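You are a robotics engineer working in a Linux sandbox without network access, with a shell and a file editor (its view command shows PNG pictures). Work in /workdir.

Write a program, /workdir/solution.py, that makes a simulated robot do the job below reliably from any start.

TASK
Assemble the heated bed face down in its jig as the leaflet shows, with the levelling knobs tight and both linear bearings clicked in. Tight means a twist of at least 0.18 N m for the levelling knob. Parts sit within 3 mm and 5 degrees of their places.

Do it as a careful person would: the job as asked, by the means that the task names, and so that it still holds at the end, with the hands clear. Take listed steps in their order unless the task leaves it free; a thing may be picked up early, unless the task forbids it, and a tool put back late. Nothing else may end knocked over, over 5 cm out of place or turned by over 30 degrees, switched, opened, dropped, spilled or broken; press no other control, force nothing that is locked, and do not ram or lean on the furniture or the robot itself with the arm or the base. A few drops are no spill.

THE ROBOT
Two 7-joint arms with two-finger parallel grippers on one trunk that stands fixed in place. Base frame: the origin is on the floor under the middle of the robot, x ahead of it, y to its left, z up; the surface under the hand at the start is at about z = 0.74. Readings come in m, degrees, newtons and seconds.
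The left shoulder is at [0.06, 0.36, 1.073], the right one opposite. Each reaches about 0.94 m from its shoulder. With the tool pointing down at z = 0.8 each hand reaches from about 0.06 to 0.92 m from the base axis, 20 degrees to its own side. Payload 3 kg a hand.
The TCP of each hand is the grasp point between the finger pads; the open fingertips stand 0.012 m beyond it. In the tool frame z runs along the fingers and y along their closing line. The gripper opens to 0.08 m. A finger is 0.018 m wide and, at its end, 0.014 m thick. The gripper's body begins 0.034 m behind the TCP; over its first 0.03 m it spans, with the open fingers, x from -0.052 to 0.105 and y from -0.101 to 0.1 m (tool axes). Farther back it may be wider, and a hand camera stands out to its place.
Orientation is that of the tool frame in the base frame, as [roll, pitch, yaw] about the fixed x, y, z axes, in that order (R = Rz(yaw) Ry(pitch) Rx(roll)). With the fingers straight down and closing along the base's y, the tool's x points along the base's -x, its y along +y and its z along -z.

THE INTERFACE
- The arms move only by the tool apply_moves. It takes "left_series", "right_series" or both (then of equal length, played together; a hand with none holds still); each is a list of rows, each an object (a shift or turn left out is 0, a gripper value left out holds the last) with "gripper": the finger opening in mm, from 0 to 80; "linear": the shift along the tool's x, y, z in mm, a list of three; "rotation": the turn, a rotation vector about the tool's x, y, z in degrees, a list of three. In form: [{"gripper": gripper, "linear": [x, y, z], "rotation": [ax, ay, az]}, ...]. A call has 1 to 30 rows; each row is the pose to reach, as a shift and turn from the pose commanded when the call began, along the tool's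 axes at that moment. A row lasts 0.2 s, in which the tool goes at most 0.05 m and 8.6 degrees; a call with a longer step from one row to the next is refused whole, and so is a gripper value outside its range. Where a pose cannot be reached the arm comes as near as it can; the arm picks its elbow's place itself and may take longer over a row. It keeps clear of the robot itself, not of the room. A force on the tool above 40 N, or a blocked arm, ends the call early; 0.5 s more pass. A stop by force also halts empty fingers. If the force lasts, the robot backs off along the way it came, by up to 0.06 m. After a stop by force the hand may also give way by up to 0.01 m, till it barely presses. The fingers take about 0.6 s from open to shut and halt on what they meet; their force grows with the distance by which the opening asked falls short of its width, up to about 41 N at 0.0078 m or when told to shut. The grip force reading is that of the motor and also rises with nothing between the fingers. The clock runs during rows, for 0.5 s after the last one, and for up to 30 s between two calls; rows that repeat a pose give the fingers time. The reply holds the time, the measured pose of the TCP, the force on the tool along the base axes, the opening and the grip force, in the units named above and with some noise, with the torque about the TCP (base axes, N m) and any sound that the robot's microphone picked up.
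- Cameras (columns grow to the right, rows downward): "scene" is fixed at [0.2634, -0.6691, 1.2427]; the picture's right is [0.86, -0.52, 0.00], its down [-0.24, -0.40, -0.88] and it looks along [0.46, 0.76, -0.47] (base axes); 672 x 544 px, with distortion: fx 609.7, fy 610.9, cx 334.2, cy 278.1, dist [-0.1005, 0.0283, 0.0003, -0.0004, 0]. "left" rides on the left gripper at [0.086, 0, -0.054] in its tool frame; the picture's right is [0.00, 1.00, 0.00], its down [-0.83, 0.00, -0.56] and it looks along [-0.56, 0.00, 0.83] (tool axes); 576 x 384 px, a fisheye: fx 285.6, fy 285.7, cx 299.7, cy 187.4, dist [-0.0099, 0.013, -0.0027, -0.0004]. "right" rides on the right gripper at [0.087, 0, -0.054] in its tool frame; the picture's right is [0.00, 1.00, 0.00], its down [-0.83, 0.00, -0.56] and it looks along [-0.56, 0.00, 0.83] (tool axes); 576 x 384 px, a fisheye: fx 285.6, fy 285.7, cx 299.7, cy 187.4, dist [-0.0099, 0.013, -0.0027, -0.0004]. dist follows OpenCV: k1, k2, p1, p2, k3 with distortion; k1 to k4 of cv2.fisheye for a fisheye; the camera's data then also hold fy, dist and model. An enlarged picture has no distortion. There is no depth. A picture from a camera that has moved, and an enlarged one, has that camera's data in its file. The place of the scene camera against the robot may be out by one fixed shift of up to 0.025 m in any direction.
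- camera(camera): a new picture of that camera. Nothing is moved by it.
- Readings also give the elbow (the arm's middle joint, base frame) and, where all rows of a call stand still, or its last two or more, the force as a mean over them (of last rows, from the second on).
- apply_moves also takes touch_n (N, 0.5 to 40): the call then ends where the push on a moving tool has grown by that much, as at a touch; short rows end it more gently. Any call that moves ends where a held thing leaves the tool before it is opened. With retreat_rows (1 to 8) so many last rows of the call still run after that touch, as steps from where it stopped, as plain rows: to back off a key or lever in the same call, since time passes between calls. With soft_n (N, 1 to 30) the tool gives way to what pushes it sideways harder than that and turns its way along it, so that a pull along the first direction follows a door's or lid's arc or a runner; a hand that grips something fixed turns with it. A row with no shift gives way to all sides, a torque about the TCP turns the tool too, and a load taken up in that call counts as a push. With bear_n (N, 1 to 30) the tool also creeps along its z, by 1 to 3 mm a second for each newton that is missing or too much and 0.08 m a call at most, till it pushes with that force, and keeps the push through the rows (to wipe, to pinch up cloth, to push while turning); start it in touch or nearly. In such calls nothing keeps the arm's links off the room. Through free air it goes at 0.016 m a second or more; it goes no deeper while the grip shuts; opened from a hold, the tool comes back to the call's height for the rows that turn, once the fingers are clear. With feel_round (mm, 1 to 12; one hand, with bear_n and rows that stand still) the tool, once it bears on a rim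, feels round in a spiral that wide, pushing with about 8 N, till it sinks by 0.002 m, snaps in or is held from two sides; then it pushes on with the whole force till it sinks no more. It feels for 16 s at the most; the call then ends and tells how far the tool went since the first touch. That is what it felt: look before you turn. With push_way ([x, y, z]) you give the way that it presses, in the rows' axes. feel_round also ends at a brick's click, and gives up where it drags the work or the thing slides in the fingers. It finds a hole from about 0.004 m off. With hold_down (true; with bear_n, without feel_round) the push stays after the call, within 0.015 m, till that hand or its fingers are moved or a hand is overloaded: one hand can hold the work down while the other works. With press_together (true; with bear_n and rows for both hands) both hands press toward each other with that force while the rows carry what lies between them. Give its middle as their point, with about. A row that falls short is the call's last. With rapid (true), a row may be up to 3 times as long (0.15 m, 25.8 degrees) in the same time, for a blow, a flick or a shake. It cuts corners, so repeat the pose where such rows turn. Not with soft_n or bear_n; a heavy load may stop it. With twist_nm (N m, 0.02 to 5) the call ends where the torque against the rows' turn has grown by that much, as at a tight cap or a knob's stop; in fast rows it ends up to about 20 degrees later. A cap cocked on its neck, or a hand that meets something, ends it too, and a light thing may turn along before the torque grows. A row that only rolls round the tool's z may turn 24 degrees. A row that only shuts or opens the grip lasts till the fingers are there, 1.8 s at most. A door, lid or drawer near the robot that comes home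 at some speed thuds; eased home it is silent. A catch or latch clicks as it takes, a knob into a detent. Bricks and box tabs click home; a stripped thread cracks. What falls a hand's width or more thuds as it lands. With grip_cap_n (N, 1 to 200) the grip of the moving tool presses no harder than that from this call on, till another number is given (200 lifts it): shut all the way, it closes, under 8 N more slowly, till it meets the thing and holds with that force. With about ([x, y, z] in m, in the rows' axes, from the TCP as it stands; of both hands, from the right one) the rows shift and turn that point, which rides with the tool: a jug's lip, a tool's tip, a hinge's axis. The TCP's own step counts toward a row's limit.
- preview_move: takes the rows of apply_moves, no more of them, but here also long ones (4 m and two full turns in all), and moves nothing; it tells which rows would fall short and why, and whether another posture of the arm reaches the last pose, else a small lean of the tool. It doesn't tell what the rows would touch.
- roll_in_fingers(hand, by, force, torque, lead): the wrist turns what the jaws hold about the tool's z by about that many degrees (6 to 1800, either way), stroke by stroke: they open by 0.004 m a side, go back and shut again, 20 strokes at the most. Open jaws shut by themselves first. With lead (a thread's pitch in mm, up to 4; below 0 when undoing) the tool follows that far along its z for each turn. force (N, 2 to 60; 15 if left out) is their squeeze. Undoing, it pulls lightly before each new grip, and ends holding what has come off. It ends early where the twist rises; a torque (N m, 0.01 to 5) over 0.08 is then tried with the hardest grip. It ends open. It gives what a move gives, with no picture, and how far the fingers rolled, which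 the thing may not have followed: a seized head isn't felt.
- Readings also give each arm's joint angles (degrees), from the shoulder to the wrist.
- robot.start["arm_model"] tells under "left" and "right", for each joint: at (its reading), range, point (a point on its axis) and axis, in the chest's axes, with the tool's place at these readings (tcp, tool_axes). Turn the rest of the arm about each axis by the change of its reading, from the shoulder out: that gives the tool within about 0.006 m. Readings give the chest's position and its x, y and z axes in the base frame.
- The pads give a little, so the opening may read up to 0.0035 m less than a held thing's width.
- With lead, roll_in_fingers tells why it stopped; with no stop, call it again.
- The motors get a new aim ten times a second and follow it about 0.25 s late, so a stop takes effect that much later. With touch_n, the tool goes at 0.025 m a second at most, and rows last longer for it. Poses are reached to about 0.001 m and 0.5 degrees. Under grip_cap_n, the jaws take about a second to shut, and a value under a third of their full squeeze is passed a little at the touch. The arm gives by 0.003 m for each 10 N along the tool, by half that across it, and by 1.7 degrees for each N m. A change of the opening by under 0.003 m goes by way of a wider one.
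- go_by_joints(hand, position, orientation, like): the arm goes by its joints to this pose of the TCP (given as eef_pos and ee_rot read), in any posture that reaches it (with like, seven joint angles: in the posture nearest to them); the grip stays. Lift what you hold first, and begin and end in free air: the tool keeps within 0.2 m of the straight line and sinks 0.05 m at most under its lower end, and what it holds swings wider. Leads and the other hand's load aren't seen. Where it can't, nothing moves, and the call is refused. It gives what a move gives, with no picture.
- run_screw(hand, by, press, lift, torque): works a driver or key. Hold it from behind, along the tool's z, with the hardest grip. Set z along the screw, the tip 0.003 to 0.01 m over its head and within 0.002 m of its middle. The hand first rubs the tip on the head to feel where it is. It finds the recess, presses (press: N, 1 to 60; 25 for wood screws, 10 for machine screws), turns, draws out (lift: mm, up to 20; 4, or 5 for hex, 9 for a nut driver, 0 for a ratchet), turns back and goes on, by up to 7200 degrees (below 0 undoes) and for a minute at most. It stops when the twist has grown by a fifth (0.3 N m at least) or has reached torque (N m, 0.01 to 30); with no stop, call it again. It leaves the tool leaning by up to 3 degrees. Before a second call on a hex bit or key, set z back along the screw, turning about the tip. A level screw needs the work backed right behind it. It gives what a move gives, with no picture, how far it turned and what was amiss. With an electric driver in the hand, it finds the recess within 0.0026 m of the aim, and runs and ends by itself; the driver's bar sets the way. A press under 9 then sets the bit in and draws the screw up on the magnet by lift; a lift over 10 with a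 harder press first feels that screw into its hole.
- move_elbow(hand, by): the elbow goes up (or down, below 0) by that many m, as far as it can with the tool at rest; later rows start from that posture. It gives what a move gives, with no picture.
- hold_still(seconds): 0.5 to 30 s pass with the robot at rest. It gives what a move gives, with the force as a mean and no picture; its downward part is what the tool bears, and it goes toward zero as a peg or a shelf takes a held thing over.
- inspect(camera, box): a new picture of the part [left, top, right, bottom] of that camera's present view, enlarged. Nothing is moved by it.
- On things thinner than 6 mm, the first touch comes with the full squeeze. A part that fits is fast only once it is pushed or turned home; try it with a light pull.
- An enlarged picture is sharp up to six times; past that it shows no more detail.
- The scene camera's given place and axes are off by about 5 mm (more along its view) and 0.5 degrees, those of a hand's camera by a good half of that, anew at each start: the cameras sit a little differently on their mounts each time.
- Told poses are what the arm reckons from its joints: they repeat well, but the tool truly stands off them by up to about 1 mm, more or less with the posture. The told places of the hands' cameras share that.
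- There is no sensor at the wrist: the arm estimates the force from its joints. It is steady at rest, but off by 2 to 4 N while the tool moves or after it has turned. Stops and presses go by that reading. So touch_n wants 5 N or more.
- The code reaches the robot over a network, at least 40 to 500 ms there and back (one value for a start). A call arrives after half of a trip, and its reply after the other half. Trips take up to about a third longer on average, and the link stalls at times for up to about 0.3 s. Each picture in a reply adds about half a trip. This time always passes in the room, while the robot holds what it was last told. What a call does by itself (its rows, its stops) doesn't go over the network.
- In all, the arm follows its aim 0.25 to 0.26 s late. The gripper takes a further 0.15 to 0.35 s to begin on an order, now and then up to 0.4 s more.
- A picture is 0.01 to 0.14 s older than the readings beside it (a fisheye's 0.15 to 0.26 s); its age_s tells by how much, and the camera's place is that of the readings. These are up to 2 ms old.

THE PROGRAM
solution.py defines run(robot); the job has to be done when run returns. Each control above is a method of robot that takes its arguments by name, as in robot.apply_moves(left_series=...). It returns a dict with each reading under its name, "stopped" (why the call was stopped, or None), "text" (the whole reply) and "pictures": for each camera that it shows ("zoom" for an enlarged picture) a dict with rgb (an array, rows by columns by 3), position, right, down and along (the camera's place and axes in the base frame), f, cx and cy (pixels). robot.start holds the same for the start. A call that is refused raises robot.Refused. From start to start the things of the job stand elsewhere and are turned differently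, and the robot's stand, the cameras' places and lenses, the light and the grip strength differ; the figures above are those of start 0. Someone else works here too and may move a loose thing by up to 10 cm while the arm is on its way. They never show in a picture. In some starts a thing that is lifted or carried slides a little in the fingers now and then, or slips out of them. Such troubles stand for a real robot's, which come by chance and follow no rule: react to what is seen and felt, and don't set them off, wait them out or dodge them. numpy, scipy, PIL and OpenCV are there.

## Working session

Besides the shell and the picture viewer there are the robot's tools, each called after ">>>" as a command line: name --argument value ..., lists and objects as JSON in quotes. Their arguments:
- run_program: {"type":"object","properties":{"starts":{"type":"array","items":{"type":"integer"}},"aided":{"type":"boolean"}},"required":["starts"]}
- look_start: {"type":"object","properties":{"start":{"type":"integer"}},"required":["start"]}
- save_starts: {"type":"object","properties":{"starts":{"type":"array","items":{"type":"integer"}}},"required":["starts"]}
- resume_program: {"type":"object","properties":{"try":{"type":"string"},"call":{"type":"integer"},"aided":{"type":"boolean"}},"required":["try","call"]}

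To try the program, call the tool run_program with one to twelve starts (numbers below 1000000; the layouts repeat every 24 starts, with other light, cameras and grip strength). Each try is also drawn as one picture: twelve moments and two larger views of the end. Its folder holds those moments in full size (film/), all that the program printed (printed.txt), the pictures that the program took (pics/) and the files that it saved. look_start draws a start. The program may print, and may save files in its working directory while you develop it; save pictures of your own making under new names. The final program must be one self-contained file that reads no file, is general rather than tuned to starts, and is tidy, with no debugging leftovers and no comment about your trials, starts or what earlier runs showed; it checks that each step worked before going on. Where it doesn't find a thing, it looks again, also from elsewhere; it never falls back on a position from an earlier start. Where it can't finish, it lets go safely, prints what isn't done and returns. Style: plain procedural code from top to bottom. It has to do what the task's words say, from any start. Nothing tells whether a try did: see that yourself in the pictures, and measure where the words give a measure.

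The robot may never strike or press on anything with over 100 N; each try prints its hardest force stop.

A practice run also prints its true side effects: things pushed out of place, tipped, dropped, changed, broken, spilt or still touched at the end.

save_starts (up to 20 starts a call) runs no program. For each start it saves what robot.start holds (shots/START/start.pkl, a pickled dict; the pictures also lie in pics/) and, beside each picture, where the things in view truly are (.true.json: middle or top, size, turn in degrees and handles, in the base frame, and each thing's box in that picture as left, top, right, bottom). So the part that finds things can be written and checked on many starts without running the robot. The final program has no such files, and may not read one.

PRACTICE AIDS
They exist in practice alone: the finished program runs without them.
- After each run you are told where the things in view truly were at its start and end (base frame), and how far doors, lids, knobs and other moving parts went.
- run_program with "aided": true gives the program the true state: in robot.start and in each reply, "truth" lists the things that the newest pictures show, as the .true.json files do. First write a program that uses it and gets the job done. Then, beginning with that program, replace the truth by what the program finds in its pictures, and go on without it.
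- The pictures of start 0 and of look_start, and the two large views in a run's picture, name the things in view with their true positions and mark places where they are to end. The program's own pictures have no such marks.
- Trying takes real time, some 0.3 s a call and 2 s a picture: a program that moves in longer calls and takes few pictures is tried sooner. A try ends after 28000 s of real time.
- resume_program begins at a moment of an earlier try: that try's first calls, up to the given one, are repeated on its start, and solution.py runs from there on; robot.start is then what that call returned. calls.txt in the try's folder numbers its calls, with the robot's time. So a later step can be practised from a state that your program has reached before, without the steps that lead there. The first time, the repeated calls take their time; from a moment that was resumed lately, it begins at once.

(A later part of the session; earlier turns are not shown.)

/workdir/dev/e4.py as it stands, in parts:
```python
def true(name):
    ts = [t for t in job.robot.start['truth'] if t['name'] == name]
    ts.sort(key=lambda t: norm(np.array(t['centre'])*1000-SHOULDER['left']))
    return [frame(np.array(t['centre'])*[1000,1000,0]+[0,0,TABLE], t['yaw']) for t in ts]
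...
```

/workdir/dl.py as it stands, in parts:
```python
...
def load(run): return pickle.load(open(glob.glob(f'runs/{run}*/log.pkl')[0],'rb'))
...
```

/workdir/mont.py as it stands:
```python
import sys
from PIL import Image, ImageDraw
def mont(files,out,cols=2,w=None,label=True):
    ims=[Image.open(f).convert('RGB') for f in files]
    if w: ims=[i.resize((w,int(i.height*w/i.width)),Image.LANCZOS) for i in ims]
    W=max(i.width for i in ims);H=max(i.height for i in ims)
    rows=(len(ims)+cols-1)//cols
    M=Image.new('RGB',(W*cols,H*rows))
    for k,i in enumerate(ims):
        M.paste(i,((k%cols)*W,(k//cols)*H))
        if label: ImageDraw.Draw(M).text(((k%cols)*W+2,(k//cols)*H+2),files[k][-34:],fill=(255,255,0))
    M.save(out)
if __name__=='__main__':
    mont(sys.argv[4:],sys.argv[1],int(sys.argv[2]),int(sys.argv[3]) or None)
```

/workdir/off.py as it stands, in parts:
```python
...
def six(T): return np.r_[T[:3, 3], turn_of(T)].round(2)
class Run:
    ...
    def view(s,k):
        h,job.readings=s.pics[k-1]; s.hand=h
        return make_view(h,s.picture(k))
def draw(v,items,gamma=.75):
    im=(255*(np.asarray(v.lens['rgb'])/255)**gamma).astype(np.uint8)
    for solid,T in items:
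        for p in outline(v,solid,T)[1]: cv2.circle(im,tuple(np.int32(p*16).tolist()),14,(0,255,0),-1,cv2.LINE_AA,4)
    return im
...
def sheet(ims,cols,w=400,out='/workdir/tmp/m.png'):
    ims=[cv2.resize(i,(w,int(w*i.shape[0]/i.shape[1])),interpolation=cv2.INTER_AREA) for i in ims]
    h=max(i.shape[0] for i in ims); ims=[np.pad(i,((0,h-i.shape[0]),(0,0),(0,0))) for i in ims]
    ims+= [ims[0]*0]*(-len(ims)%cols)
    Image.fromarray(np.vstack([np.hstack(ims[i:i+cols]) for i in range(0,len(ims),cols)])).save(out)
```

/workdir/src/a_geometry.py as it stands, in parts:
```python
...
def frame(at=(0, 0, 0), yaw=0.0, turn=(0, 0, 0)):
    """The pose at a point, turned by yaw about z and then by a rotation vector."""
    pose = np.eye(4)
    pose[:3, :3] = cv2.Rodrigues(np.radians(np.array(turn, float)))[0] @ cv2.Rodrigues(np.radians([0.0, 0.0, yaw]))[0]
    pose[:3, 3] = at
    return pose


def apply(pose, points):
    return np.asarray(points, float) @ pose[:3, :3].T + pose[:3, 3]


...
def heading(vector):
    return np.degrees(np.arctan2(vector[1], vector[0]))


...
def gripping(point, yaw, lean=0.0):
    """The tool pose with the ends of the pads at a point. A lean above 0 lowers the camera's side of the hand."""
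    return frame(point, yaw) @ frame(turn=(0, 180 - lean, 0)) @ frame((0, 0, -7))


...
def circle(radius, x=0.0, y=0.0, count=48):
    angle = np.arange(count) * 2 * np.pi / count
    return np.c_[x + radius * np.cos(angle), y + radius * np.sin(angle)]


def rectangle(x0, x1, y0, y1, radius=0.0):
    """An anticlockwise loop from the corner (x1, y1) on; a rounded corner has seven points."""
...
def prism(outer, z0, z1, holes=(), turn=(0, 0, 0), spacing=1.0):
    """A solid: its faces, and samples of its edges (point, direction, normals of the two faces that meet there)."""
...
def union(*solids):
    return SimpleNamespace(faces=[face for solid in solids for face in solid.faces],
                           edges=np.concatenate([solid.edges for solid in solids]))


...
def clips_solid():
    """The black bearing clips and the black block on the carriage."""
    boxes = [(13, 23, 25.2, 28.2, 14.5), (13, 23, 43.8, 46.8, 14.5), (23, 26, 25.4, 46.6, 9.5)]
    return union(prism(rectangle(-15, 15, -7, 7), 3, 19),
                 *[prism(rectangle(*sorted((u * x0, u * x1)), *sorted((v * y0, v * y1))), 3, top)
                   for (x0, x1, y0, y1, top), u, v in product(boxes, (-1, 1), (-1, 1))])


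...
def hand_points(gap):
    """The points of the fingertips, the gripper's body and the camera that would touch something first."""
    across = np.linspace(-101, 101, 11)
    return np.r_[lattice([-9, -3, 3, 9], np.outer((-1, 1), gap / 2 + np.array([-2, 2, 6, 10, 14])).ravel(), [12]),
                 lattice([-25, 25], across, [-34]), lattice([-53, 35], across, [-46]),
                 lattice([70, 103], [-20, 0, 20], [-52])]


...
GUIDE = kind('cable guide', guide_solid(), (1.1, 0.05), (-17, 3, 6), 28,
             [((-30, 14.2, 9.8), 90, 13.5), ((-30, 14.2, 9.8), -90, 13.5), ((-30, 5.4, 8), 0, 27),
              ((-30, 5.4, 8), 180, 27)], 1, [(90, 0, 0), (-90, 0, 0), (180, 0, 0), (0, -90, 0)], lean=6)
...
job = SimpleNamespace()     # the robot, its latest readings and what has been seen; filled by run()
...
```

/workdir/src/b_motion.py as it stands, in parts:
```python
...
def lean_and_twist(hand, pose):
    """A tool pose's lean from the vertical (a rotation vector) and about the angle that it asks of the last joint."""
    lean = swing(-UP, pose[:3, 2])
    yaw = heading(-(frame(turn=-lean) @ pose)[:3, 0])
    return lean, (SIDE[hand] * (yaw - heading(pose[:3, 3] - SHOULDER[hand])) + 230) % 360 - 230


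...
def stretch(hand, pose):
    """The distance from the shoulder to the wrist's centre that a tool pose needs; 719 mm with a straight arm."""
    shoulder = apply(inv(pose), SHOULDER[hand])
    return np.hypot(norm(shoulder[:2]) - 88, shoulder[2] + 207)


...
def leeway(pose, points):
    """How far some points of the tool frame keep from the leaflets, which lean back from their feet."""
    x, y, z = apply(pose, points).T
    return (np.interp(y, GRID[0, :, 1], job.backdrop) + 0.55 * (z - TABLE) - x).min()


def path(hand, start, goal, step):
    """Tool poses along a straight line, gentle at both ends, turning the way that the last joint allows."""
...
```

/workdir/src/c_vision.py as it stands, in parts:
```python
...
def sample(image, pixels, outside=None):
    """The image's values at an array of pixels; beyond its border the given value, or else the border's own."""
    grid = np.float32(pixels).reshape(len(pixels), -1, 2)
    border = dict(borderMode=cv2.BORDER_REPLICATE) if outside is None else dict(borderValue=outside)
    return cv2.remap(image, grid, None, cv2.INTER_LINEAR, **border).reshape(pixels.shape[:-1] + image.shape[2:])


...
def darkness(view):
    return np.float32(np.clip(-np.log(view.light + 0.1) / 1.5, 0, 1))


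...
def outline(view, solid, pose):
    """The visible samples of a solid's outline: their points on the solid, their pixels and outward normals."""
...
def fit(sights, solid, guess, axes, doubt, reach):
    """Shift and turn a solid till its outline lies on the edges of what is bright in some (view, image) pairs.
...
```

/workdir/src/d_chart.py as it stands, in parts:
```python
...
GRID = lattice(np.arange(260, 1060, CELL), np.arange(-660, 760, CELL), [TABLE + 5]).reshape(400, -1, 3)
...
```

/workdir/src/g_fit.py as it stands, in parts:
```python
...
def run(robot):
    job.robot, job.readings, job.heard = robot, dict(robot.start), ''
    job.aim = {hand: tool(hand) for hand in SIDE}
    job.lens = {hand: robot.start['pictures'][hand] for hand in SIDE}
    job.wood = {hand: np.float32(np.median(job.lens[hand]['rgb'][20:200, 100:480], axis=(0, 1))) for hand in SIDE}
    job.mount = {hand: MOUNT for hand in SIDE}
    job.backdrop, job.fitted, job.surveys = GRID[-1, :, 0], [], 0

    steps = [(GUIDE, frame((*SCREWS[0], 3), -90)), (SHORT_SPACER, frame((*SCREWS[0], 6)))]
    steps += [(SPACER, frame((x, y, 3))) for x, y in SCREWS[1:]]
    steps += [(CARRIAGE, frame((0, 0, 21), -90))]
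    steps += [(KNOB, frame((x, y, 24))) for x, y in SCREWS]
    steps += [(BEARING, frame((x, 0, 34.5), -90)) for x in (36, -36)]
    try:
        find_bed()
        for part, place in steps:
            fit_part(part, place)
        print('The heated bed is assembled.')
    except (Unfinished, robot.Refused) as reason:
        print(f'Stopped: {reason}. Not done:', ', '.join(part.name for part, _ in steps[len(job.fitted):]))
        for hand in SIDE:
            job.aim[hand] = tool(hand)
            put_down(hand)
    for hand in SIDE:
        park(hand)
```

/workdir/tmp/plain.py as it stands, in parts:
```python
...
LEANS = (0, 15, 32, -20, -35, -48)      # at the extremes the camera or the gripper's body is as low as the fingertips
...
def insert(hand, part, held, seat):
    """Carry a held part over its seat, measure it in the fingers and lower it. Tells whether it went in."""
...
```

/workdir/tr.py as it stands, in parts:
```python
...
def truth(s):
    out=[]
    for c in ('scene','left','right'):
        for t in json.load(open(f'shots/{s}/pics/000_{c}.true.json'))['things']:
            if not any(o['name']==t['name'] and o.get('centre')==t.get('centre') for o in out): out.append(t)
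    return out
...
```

```bash
cd /workdir && for r in 013_start0 013_start27; do grep -E 'stir|sink\(|seated|!!|== call' runs/$r/trace.txt | cut -c1-170 | head -34; done; awk '/== call.*carriage/{f=1} f' runs/013_start0/trace.txt | head -34 | cut -c1-170; ls runs/013_start0/*seated*
```

```text
== call 22 (cable guide, [ 70. -70.   3.]y-90t0)
#42 62 l creep<put_down<set_down [580.3 -60.1 756.9] F=[ 0 -1  0] Tz=0.07 g=13.2/41 q=24,-154 !! stopped in row 15 (left hand): touch
  > sink(left, [788.4  99.7 760.3]y-180t173, (28.50, -2.50)) -> True
  fit10 pic27 refine<seated at=[774.4  69.4 744.1] d=[ 0.3 -0.4  1.3  0.4  0.2  0.1] q=0.80
  > seated(left, cable guide, [774.8  69.8 742.8]y-90t0) -> True
== call 67 (short spacer, [ 70. -70.   6.]y0t0)
  > sink(left, [774.2  69.4 759.9]y105t179, (26.00, 10)) -> True
  fit15 pic36 refine<seated at=[774.1  70.3 745.1] d=[-1.1  0.2 -0.7 -0.3 -0.2  0.1] q=0.93
  > seated(left, short spacer, [774.2  69.3 745.8]y-75t0) -> True
== call 91 (spacer, [70. 70.  3.]y0t0)
  > sink(left, [774.6 209.  760.1]y105t178, (28.50, -2.50)) -> True
  fit20 pic45 refine<seated at=[774.2 210.7 742.9] d=[-0.6  0.2 -0.1  0.2  1.3 -0.1] q=0.91
  > seated(left, spacer, [774.1 210.1 743. ]y-75t0) -> True
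== call 115 (spacer, [-70.  70.   3.]y0t0)
#135 203 r creep<put_down<set_down [600.6 -80.4 758.2] F=[ 1  2 -1] Tz=0.09 g=14.9/41 q=19,-45 !! stopped in row 15 (right hand): touch
#155 239 l creep<sink<insert [634.9 208.3 793.4] F=[-1 -1  0] Tz=-0.03 g=15.2/40 q=13,-34 !! stopped in row 4 (left hand): touch
#156 242 l stir<sink<insert [635.  208.1 789. ] F=[-1  0  0] Tz=0.0 g=15.2/42 q=13,-34 
#158 246 l creep<sink<insert [635.1 208.5 760.5] F=[1 1 1] Tz=-0.15 g=15.2/40 q=12,-33 !! stopped in row 9 (left hand): touch
  > sink(left, [634.6 208.5 760.3]y120t178, (28.50, -2.50)) -> True
  fit28 pic60 refine<seated at=[634.6 209.5 743. ] d=[ 0.2  0.5 -0.1  0.2  0.8 -0.2] q=0.93
  > seated(left, spacer, [634.  209.3 743.1]y-60t0) -> True
== call 162 (spacer, [-70. -70.   3.]y0t0)
#182 284 r creep<put_down<set_down [620.4 -40.1 757.8] F=[-1  0  1] Tz=0.25 g=14.9/41 q=20,-58 !! stopped in row 15 (right hand): touch
#203 323 l creep<sink<insert [635.2  68.8 760.3] F=[-1  2 -2] Tz=0.0 g=14.9/41 q=26,-27 !! stopped in row 9 (left hand): touch
  > sink(left, [634.8  68.2 760.3]y105t178, (28.50, -2.50)) -> True
  fit36 pic75 refine<seated at=[635.   69.6 742.5] d=[-0.8  0.7 -0.   0.   1.2 -0.1] q=0.94
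  > seated(left, spacer, [634.6  68.6 742.6]y-75t0) -> True
== call 207 (carriage, [ 0.  0. 21.]y-90t0)
  > sink(left, [704.6 138.3 778. ]y91t180, (10.50, -2.50)) -> True
  fit41 pic87 seated<fit_part at=[705.2 140.1 764.1] d=[-1.   0.7  3.2  0.5 -0.8  0. ] q=0.56
  > seated(left, carriage, [704.5 139.  760.9]y-89t0) -> False
  fit43 pic93 seated<fit_part at=[705.1 139.5 764.2] d=[-0.7  0.2  3.5 -1.3  0.5 -0.3] q=0.51
  > seated(left, carriage, [704.8 138.8 760.6]y-90t0) -> False
== call 22 (cable guide, [ 70. -70.   3.]y-90t0)
#42 57 l creep<put_down<set_down [479.9 240.6 756.4] F=[ 0 -1  1] Tz=0.13 g=13.4/22 q=12,-160 !! stopped in row 15 (left hand): touch
  > sink(left, [790.1 149.5 760.3]y-180t173, (28.50, -2.50)) -> True
  fit10 pic27 refine<seated at=[776.5 120.1 743.9] d=[-0.2 -0.2  1.1  0.4 -0.2  0.1] q=0.84
  > seated(left, cable guide, [776.7 119.9 742.8]y-90t0) -> True
== call 67 (short spacer, [ 70. -70.   6.]y0t0)
#87 124 l stir<sink<insert [777.2 118.9 784.4] F=[-1  1  0] Tz=-0.04 g=15.3/21 q=-3,17 
  > sink(left, [776.6 119.4 759.9]y-180t179, (26.00, 10)) -> True
  fit15 pic36 refine<seated at=[776.3 119.9 746. ] d=[-0.8  0.1 -0.2 -0.1 -0.3  0.2] q=0.93
  > seated(left, short spacer, [777.1 119.8 746.2]y0t0) -> True
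== call 93 (spacer, [70. 70.  3.]y0t0)
  > sink(left, [776.  260.  759.1]y165t179, (28.50, -2.50)) -> True
  fit23 pic49 refine<seated at=[776.3 260.5 743.9] d=[-0.1  0.2  1.5  0.2  0.2 -0.1] q=0.94
  > seated(left, spacer, [776.4 260.3 742.4]y-15t0) -> True
== call 124 (spacer, [-70.  70.   3.]y0t0)
#144 201 l creep<sink<insert [635.9 260.7 760.1] F=[-3  0  0] Tz=-0.08 g=15.1/21 q=5,-43 !! stopped in row 9 (left hand): touch
  > sink(left, [636.  260.4 759.9]y120t179, (28.50, -2.50)) -> True
  fit28 pic58 refine<seated at=[636.3 261.3 742.9] d=[-0.7  0.3 -0.   0.4  1.5  0. ] q=0.94
  > seated(left, spacer, [636.4 260.5 742.9]y-60t0) -> True
== call 148 (spacer, [-70. -70.   3.]y0t0)
#168 232 l creep<sink<insert [636.2 119.8 760. ] F=[ 1  1 -1] Tz=0.02 g=15.3/21 q=11,-42 !! stopped in row 9 (left hand): touch
  > sink(left, [636.  120.6 760. ]y105t179, (28.50, -2.50)) -> True
  fit33 pic67 refine<seated at=[636.6 120.6 742.9] d=[-0.3  0.2 -0.   0.2  1.7 -0.1] q=0.94
  > seated(left, spacer, [636.5 120.2 743. ]y-75t0) -> True
== call 172 (carriage, [ 0.  0. 21.]y-90t0)
  > sink(left, [706.  192.1 778.3]y90t180, (10.50, -2.50)) -> True
  fit38 pic79 seated<fit_part at=[706.7 192.  764.8] d=[-1.1  0.1  4.3 -0.3 -0.9 -0. ] q=0.61
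  > seated(left, carriage, [706.5 190.9 760.6]y-90t0) -> False
  fit40 pic85 seated<fit_part at=[707.3 190.7 760.8] d=[-0.5  0.7  0.   1.7  0.4  0.6] q=0.49
  > seated(left, carriage, [706.5 190.2 760.8]y-90t0) -> False
== call 207 (carriage, [ 0.  0. 21.]y-90t0)
  > plan_seat(carriage, [ 0.  0. 21.]y-90t0) -> (left, [ 0.  0. 21.]y-90t0)
#208 330 l fly<cross<travel [704.9 139.  889.3] F=[-1  0 -4] Tz=-0.03 g=79.9/0 q=34,-55 
  fit37 pic79 measure_bed<fit_part at=[704.5 139.  739.9] d=[ 0.1  0.2  0.3 -0.   0.   0.5] q=0.93
  > best_spot(carriage, left, ()) -> [772. 480. 745.]
#213 336 l fly<cross<travel [772.6 479.5 924.3] F=[1 1 3] Tz=-0.05 g=79.9/0 q=12,5 
  > match(.., carriage, [772. 480. 745.]) -> (0.85, [772. 480. 740.]y150t0)
  fit38 pic81 refine<measure_loose at=[773.1 481.8 740.2] d=[ 1.1  1.8  0.2 -0.  -0.   0.5] q=0.98
  > plan_grip(left, left, carriage, [773.1 481.8 740.2]y150t0) -> pose=[773.1 481.8 757.2]y150t180 held=[ 0.  0. 17.]y-180t180 width=14 ready=True
#216 340 l fly<cross<travel [773.2 481.9 906. ] F=[0 1 0] Tz=0.0 g=79.9/0 q=18,-32 
  fit39 pic82 refine<measure_loose at=[773.  481.7 740.3] d=[-0.2 -0.1  0.1 -0.   0.  -0.1] q=0.99
#218 342 l pick<take<fit_part [773.2 481.8 906.1] F=[0 0 0] Tz=-0.02 g=23.8/0 q=18,-32 
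#219 344 l fly<pick<take [773.1 481.6 779.8] F=[-1  2  2] Tz=-0.07 g=23.8/0 q=17,-30 
#220 346 l creep<pick<take [773.3 481.4 756.9] F=[-1 -1  0] Tz=0.09 g=23.8/0 q=16,-30 
#221 347 l pick<take<fit_part [773.2 481.5 756.8] F=[-2  0  0] Tz=0.03 g=13.9/41 q=16,-30 
#222 349 l fly<pick<take [773.  481.5 811.6] F=[ 0  0 -4] Tz=-0.09 g=13.9/41 q=17,-30 
  > pick(left, carriage, pose=[773.1 481.8 757.2]y150t180 held=[ 0.  0. 17.]y-180t180 width=14 ready=True) -> True
#223 352 l fly<cross<travel [704.7 138.8 812.4] F=[ 0 -4 -3] Tz=0.04 g=13.9/41 q=30,-52 
  fit40 pic86 refine<measure_held at=[704.8 139.4 795.3] d=[ 0.7 -0.   0.1 -0.  -0.3 -0.1] q=0.96
#228 355 l fly<insert<fit_part [705.1 138.4 798.6] F=[ 0  0 -4] Tz=0.0 g=13.9/41 q=29,-52 
#229 357 l creep<sink<insert [704.9 138.5 788. ] F=[ 1 -1 -1] Tz=-0.07 g=13.9/41 q=29,-52 
#230 359 l creep<sink<insert [705.1 138.5 777.8] F=[-1  0  4] Tz=0.02 g=13.9/41 q=28,-52 
  > sink(left, [704.6 138.3 778. ]y91t180, (10.50, -2.50)) -> True
  > insert(left, carriage, [ 0.  0. 17.]y-180t180, [704.5 139.  760.9]y-89t0) -> True
#231 360 l let_go<fit_part [705.1 138.5 777.9] F=[2 0 1] Tz=0.04 g=18.8/0 q=28,-52 
#232 362 l fly<let_go<fit_part [705.6 138.6 832.5] F=[-1  0 -2] Tz=0.02 g=18.8/0 q=31,-54 
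#233 364 l let_go<fit_part [705.6 138.5 832.4] F=[-1  0 -2] Tz=0.03 g=79.9/0 q=31,-54 
  fit41 pic87 seated<fit_part at=[705.2 140.1 764.1] d=[-1.   0.7  3.2  0.5 -0.8  0. ] q=0.56
  > seated(left, carriage, [704.5 139.  760.9]y-89t0) -> False
#235 368 l fly<cross<travel [705.4 138.3 870.2] F=[ 0 -2  2] Tz=-0.02 g=79.9/0 q=20,10 
#237 371 l fly<cross<travel [705.1 138.7 890.2] F=[2 0 0] Tz=0.09 g=79.9/0 q=34,-55 
  fit42 pic92 measure_bed<fit_part at=[704.8 138.8 739.6] d=[ 0.3 -0.2 -0.3 -0.  -0.  -0.5] q=0.72
  fit43 pic93 seated<fit_part at=[705.1 139.5 764.2] d=[-0.7  0.2  3.5 -1.3  0.5 -0.3] q=0.51
  > seated(left, carriage, [704.8 138.8 760.6]y-90t0) -> False
runs/013_start0/fit041_seated.jpg
runs/013_start0/fit043_seated.jpg
```

```bash
cd /workdir && python3 mont.py tmp/m.png 2 640 runs/013_start0/fit041_seated.jpg runs/013_start0/fit043_seated.jpg runs/013_start27/fit038_seated.jpg runs/013_start27/fit040_seated.jpg
```

```text
(no output)
```

View /workdir/tmp/m.png

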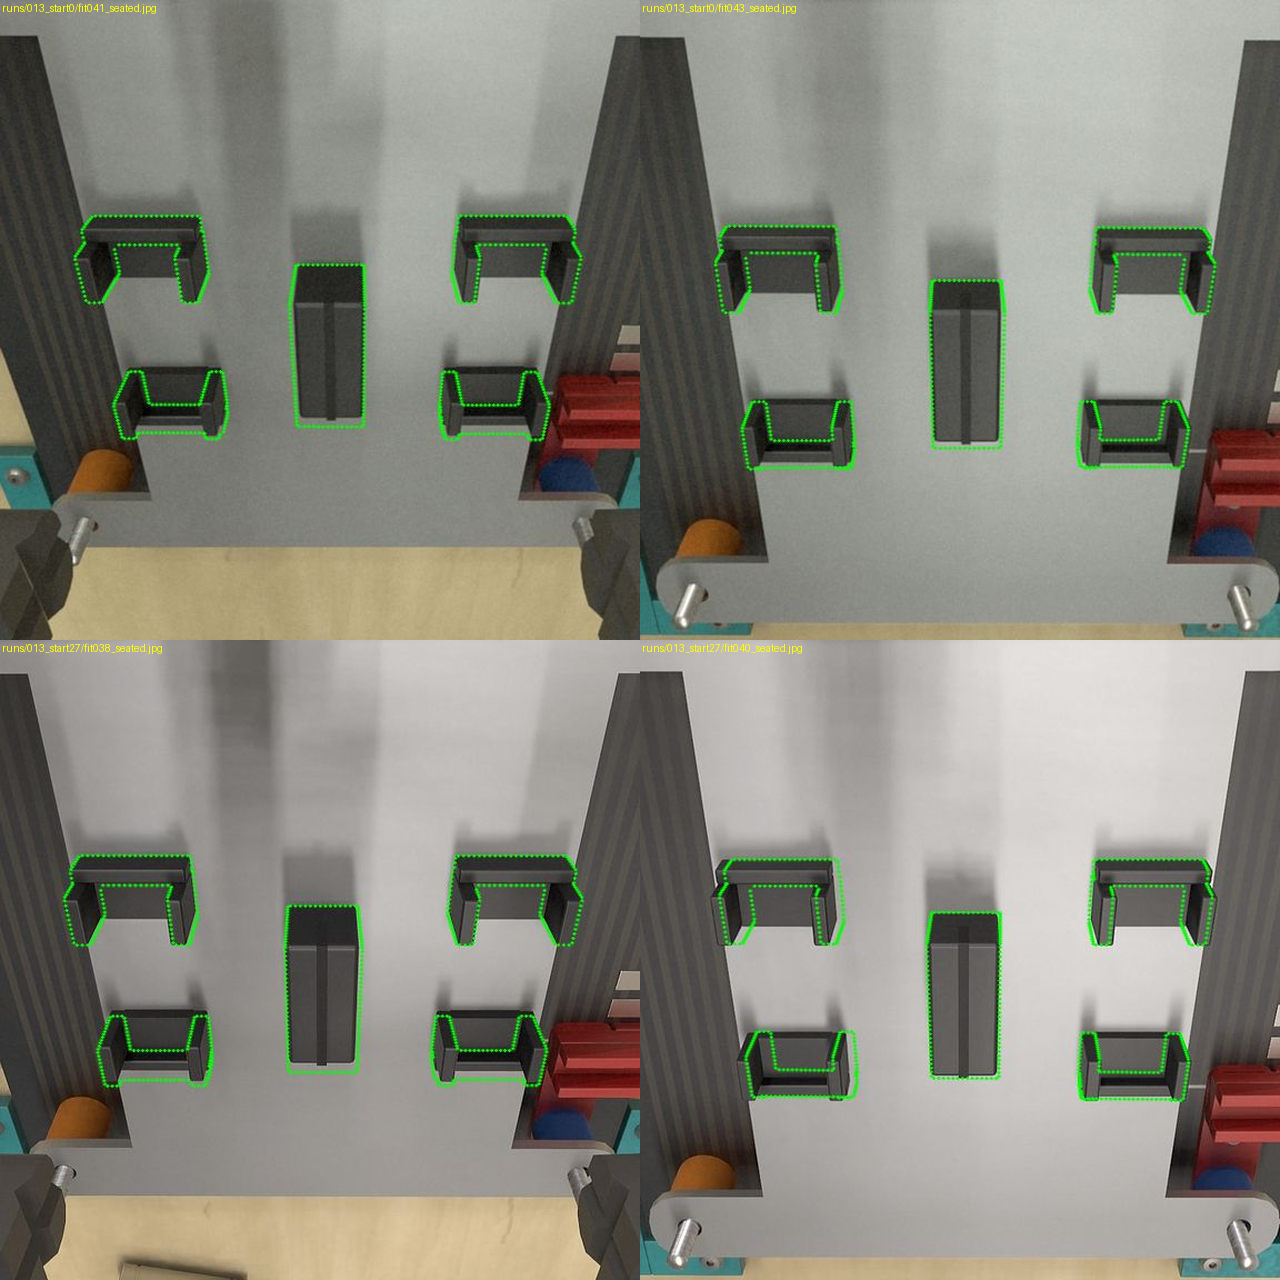

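```bash
cd /workdir && cat > tmp/c1.py <<'E'
exec(open('/workdir/off.py').read())
from scipy.optimize import minimize
data=[]
for name,pics,bed in (('013_start0',(87,93),(704.7,139.0,761)),('013_start27',(79,85),(706.5,190.6,761))):
    R=Run(name)
    for k in pics: data.append((R.view(k),frame(bed,-90)))
def clips(p):
    yc,wi,wo,top,x0,x1,x2,stop,ws,fl,bx,by,bt=p
    boxes=[(x0,x1,yc-wo,yc-wi,top),(x0,x1,yc+wi,yc+wo,top),(x1,x2,yc-ws,yc+ws,stop),(x0,x1,yc-wi,yc+wi,fl)]
    return union(prism(rectangle(-bx,bx,-by,by),3,bt),*[prism(rectangle(*sorted((u*a,u*b)),*sorted((v*c,v*d))),3,t) for (a,b,c,d,t),u,v in product(boxes,(-1,1),(-1,1))])
p=np.array([37,7.8,10.8,14.5,13,23,26,9.5,10.6,6,15,7,19.])
poses=[T for v,T in data]
for it in range(5):
    S=clips(p)
    for i,(v,T) in enumerate(data):
        poses[i],q=fit([(v,darkness(v))],S,T,T,(2,2,.3,.3,.3,2),16)
        if it==4: print(six(inv(T)@poses[i]),q)
    ims=[cv2.GaussianBlur(darkness(v),(0,0),1.5) for v,T in data]
    def score(p):
        S=clips(p); s=0
        for (v,_),T,im in zip(data,poses,ims):
            pt,px,n=outline(v,S,T); s+=(sample(im,px-1.5*n)-sample(im,px+1.5*n)).mean()
        return s
    for j in range(len(p)):
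        ds=np.array([-.6,-.3,0,.3,.6])*(1 if it<2 else .5)
        p[j]+=ds[np.argmax([score(p+d*np.eye(len(p))[j]) for d in ds])]
    print(p,score(p))
sheet([draw(v,[(clips(p),T)]) for (v,_),T in zip(data,poses)][::2],2,640)
E
python3 tmp/c1.py
```

```text
[37.   8.4 10.8 15.1 13.  23.  26.   8.9 10.9  5.4 14.4  7.  18.7] 1.1388402
[37.   8.4 10.8 14.5 13.  23.3 26.   8.9 10.9  5.4 14.7  7.  18.4] 1.1490616
[37.    8.4  10.8  14.5  13.   23.15 26.    8.9  10.75  5.4  14.7   6.85 18.55] 1.1625574
[37.    8.4  10.8  14.5  13.   23.15 26.    8.9  10.75  5.55 14.7   6.85 18.55] 1.1646746
[ 0.26  0.47 -0.13 -0.05  0.02  0.38] 0.8944337811900192
[ 0.61  0.42 -0.05 -0.03  0.01  0.35] 0.919921875
[0.15 0.1  0.01 0.08 0.05 0.38] 0.8812260536398467
[-0.12  0.07 -0.13  0.04  0.09  0.29] 0.953307392996109
[37.    8.4  10.8  14.5  13.   23.15 26.    8.9  10.75  5.55 14.7   6.85 18.55] 1.1651747
```

View /workdir/tmp/m.png

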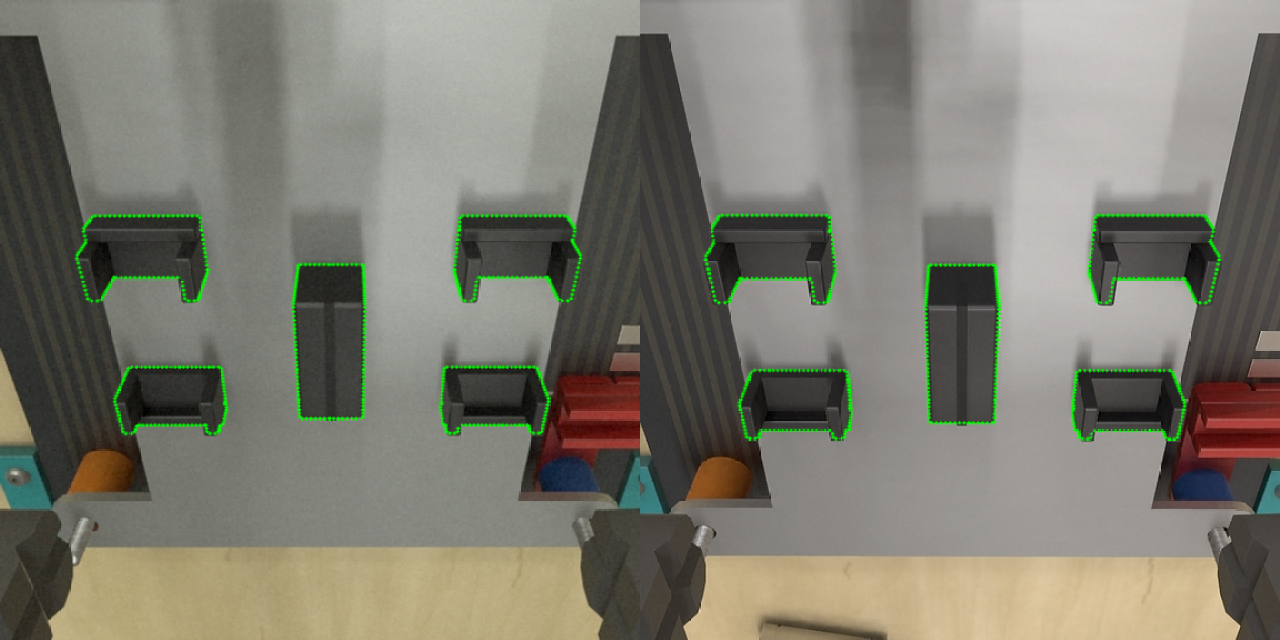

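```bash
cd /workdir && python3 - <<'E'
p='src/a_geometry.py'; s=open(p).read()
s=s.replace("boxes = [(13, 23, 25.2, 28.2, 14.5), (13, 23, 43.8, 46.8, 14.5), (23, 26, 25.4, 46.6, 9.5)]\n    return union(prism(rectangle(-15, 15, -7, 7), 3, 19),","boxes = [(13, 23, 26.2, 28.6, 14.5), (13, 23, 45.4, 47.8, 14.5), (13, 23, 28.6, 45.4, 5.6), (23, 26, 26.2, 47.8, 9)]\n    return union(prism(rectangle(-14.8, 14.8, -6.9, 6.9), 3, 18.6),")
open(p,'w').write(s)
p='src/g_fit.py'; s=open(p).read()
s=s.replace("for x in (36, -36)","for x in (37, -37)")
open(p,'w').write(s)
E
cat > tmp/g1.py <<'E'
exec(open('/workdir/off.py').read())
vars(job).update(pickle.load(open('runs/013_start4/state22.pkl','rb')))
pose=frame((908.7,-215,739.8),136); part=GUIDE; hand='right'
print(np.c_[GRID[0,:,1],job.backdrop][100:400:15].T)
for (point,yaw,width),lean in product(part.grips,LEANS):
    across, contact = (pose @ gripping(point, yaw))[:3, 1], apply(pose, point)
    g=gripping(contact, heading(across) - 90, lean)
    print(yaw,lean,round(stretch(hand,g)),round(lean_and_twist(hand,g)[1]),round(leeway(g,hand_points(width+10))))
E
python3 tmp/g1.py; python3 - <<'E'
import pickle
d=pickle.load(open('/workdir/shots/0/start.pkl','rb'))
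for j in d['arm_model']['right']['joints'] if 'joints' in d['arm_model']['right'] else d['arm_model']['right'].items(): print(j)
E
```

```text
[[-460. -430. -400. -370. -340. -310. -280. -250. -220. -190. -160. -130. -100.  -70.  -40.  -10.   20.   50.   80.  110.]
 [ 852.  852. 1058. 1058. 1058. 1058. 1058. 1058. 1058. 1058. 1058.  872.  872.  872.  872.  872.  872.  872.  872.  872.]]
90 0 788 -218 75
90 15 832 -218 22
90 32 887 -218 4
90 -20 741 -219 90
90 -35 718 -219 99
90 -48 707 -219 105
-90 0 788 -38 22
-90 15 751 -39 80
-90 32 722 -39 97
-90 -20 848 -38 -13
-90 -35 896 -38 -29
-90 -48 938 -38 -39
0 0 795 -128 -53
0 15 830 -128 -56
0 32 875 -128 34
0 -20 758 -128 -75
0 -35 741 -128 -78
0 -48 733 -128 -82
180 0 795 52 -63
180 15 766 52 -74
180 32 744 52 -78
180 -20 843 52 34
180 -35 883 52 20
180 -48 918 52 10
('at', [10.36, -19.0, 8.51, 137.36, 3.16, 61.46, 16.87])
('range', [[-164.0, 164.0], [-99.0, 99.0], [-164.0, 164.0], [6.0, 174.0], [-164.0, 164.0], [-33.0, 179.0], [-209.0, 119.0]])
('point', [[0.06, -0.36, 0.0], [0.06, -0.36, 0.0], [-0.0412, -0.3785, 0.2988], [0.0325, -0.3526, 0.3253], [0.3916, -0.2387, 0.2144], [0.3916, -0.2387, 0.2144], [0.4759, -0.2131, 0.1075]])
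('axis', [[0.0, 0.0, 1.0], [-0.1798, 0.9837, 0.0], [-0.3203, -0.0586, 0.9455], [-0.3155, 0.9477, -0.0482], [0.8407, 0.2556, -0.4773], [-0.2907, 0.9568, 0.0002], [0.0004, 0.0004, -1.0]])
('slides', [False, False, False, False, False, False, False])
('tcp', [0.4759, -0.2131, 0.0075])
('tool_axes', [[-1.0, -0.0005, -0.0004], [-0.0005, 1.0, 0.0004], [0.0004, 0.0004, -1.0]])
```

```bash
cd /workdir && cat tr.py | head -20; cat > tmp/l1.py <<'E'
import json,glob,numpy as np
import matplotlib
E
python3 tmp/l1.py; ls shots/0/pics; python3 -c "
import json; d=json.load(open('/workdir/shots/0/pics/000_scene.true.json')); print(str(d)[:600])"
```

```text
import json,glob,pickle,sys
def truth(s):
    out=[]
    for c in ('scene','left','right'):
        for t in json.load(open(f'shots/{s}/pics/000_{c}.true.json'))['things']:
            if not any(o['name']==t['name'] and o.get('centre')==t.get('centre') for o in out): out.append(t)
    return out
if __name__=='__main__':
  for s in sys.argv[1:]:
    st=pickle.load(open(f'shots/{s}/start.pkl','rb'))
    print(s, st['left_eef_pos'],st['right_eef_pos'],st['chest position'],st['pictures']['scene']['position'])
    print('   ','; '.join(f"{t['name'].replace('silicone ','').replace('levelling ','').replace('linear ','')} {t['centre'][0]:.2f},{t['centre'][1]:.2f},{t['foot_top_z'][0]:.3f} {t['yaw']:.0f}"+(f" tilt{t['tilt']}" if t['tilt'] else '') for t in truth(s)))
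000_left.json
000_left.png
000_left.true.json
000_right.json
000_right.png
000_right.true.json
000_scene.json
000_scene.png
000_scene.true.json
{'time_s': 0.0, 'things': [{'name': 'cable guide', 'centre': [0.605, -0.006, 0.747], 'size': [0.046, 0.027, 0.014], 'yaw': 43.0, 'tilt': 0, 'foot_top_z': [0.74, 0.754], 'box': [281, 327, 308, 347]}, {'name': 'short silicone spacer', 'centre': [0.688, -0.022, 0.747], 'size': [0.016, 0.016, 0.015], 'yaw': -110.0, 'tilt': 0, 'foot_top_z': [0.74, 0.755], 'box': [344, 315, 355, 329]}, {'name': 'silicone spacer', 'centre': [0.569, 0.107, 0.749], 'size': [0.016, 0.016, 0.018], 'yaw': -81.0, 'tilt': 0, 'foot_top_z': [0.74, 0.758], 'box': [237, 297, 247, 312]}, {'name': 'silicone spacer', 'centre': [0.Traceback (most recent call last):
  File "/workdir/tmp/l1.py", line 2, in <module>
    import matplotlib
ModuleNotFoundError: No module named 'matplotlib'
```

```bash
cd /workdir && cat > tmp/l1.py <<'E'
import sys; sys.path.insert(0,'/workdir')
from tr import truth
import numpy as np, cv2
im=np.full((700,2200,3),255,np.uint8)
col={'cable guide':(0,0,255),'short silicone spacer':(255,0,0),'silicone spacer':(0,128,255),'bed carriage':(0,0,0),'linear bearing':(150,150,150),'levelling knob':(0,200,200)}
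far=[]
for s in range(12):
    T=truth(s); bed=[t for t in T if t['name']=='heated bed'][0]['centre']
    print(s,bed[:2],end='; ')
    for t in T:
        if t['name'] in col:
            c=np.array(t['centre'])*1000; r=c-np.array(bed)*1000
            cv2.circle(im,(int(500-r[1]),int(300-r[0])),6,col[t['name']],-1)
            cv2.circle(im,(int(1700-c[1]),int(1000-c[0])),6,col[t['name']],-1)
            far.append((round(min(np.hypot(c[0]-60,c[1]-y) for y in (360,-360))),s,t['name'],c[:2].tolist(),round(np.hypot(*c[:2]))))
cv2.rectangle(im,(410,210),(590,390),(0,0,0),1)
for y in (360,-360): cv2.circle(im,(1700-y,940),797,(0,160,0),1)
cv2.imwrite('/workdir/tmp/m.png',cv2.resize(im,None,fx=.6,fy=.6,interpolation=cv2.INTER_AREA))
print(); print(*sorted(far)[::-1][:12],sep='\n'); print([f for f in far if 'carriage' in f[2]])
E
python3 tmp/l1.py
```

```text
0 [0.705, 0.14]; 1 [0.655, 0.04]; 2 [0.705, 0.19]; 3 [0.705, 0.19]; 4 [0.705, 0.09]; 5 [0.655, 0.19]; 6 [0.655, 0.14]; 7 [0.655, 0.09]; 8 [0.705, 0.19]; 9 [0.755, 0.24]; 10 [0.705, 0.19]; 11 [0.705, 0.24]; 
(883, 5, 'silicone spacer', [908.0, -115.0], 915)
(865, 4, 'cable guide', [915.0, -229.0], 943)
(845, 9, 'silicone spacer', [872.0, -127.0], 881)
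(836, 9, 'levelling knob', [885.0, 496.0], 1015)
(836, 3, 'levelling knob', [875.0, -172.0], 892)
(831, 11, 'short silicone spacer', [830.0, -48.0], 831)
(830, 6, 'cable guide', [871.0, -184.0], 890)
(828, 2, 'silicone spacer', [848.0, -105.0], 854)
(824, 4, 'short silicone spacer', [825.0, 53.0], 827)
(823, 10, 'silicone spacer', [815.0, -32.0], 816)
(823, 7, 'silicone spacer', [809.0, 18.0], 809)
(817, 0, 'linear bearing', [827.0, -78.0], 831)
[(723, 0, 'bed carriage', [773.0, 482.0], 911), (516, 1, 'bed carriage', [569.0, 273.0], 631), (655, 2, 'bed carriage', [691.0, 535.0], 874), (569, 3, 'bed carriage', [625.0, 429.0], 758), (515, 4, 'bed carriage', [575.0, 341.0], 669), (455, 5, 'bed carriage', [511.0, 421.0], 662), (495, 6, 'bed carriage', [553.0, 401.0], 683), (542, 7, 'bed carriage', [598.0, 424.0], 733), (554, 8, 'bed carriage', [605.0, 459.0], 759), (671, 9, 'bed carriage', [713.0, 513.0], 878), (472, 10, 'bed carriage', [526.0, 438.0], 684), (573, 11, 'bed carriage', [618.0, 489.0], 788)]
```

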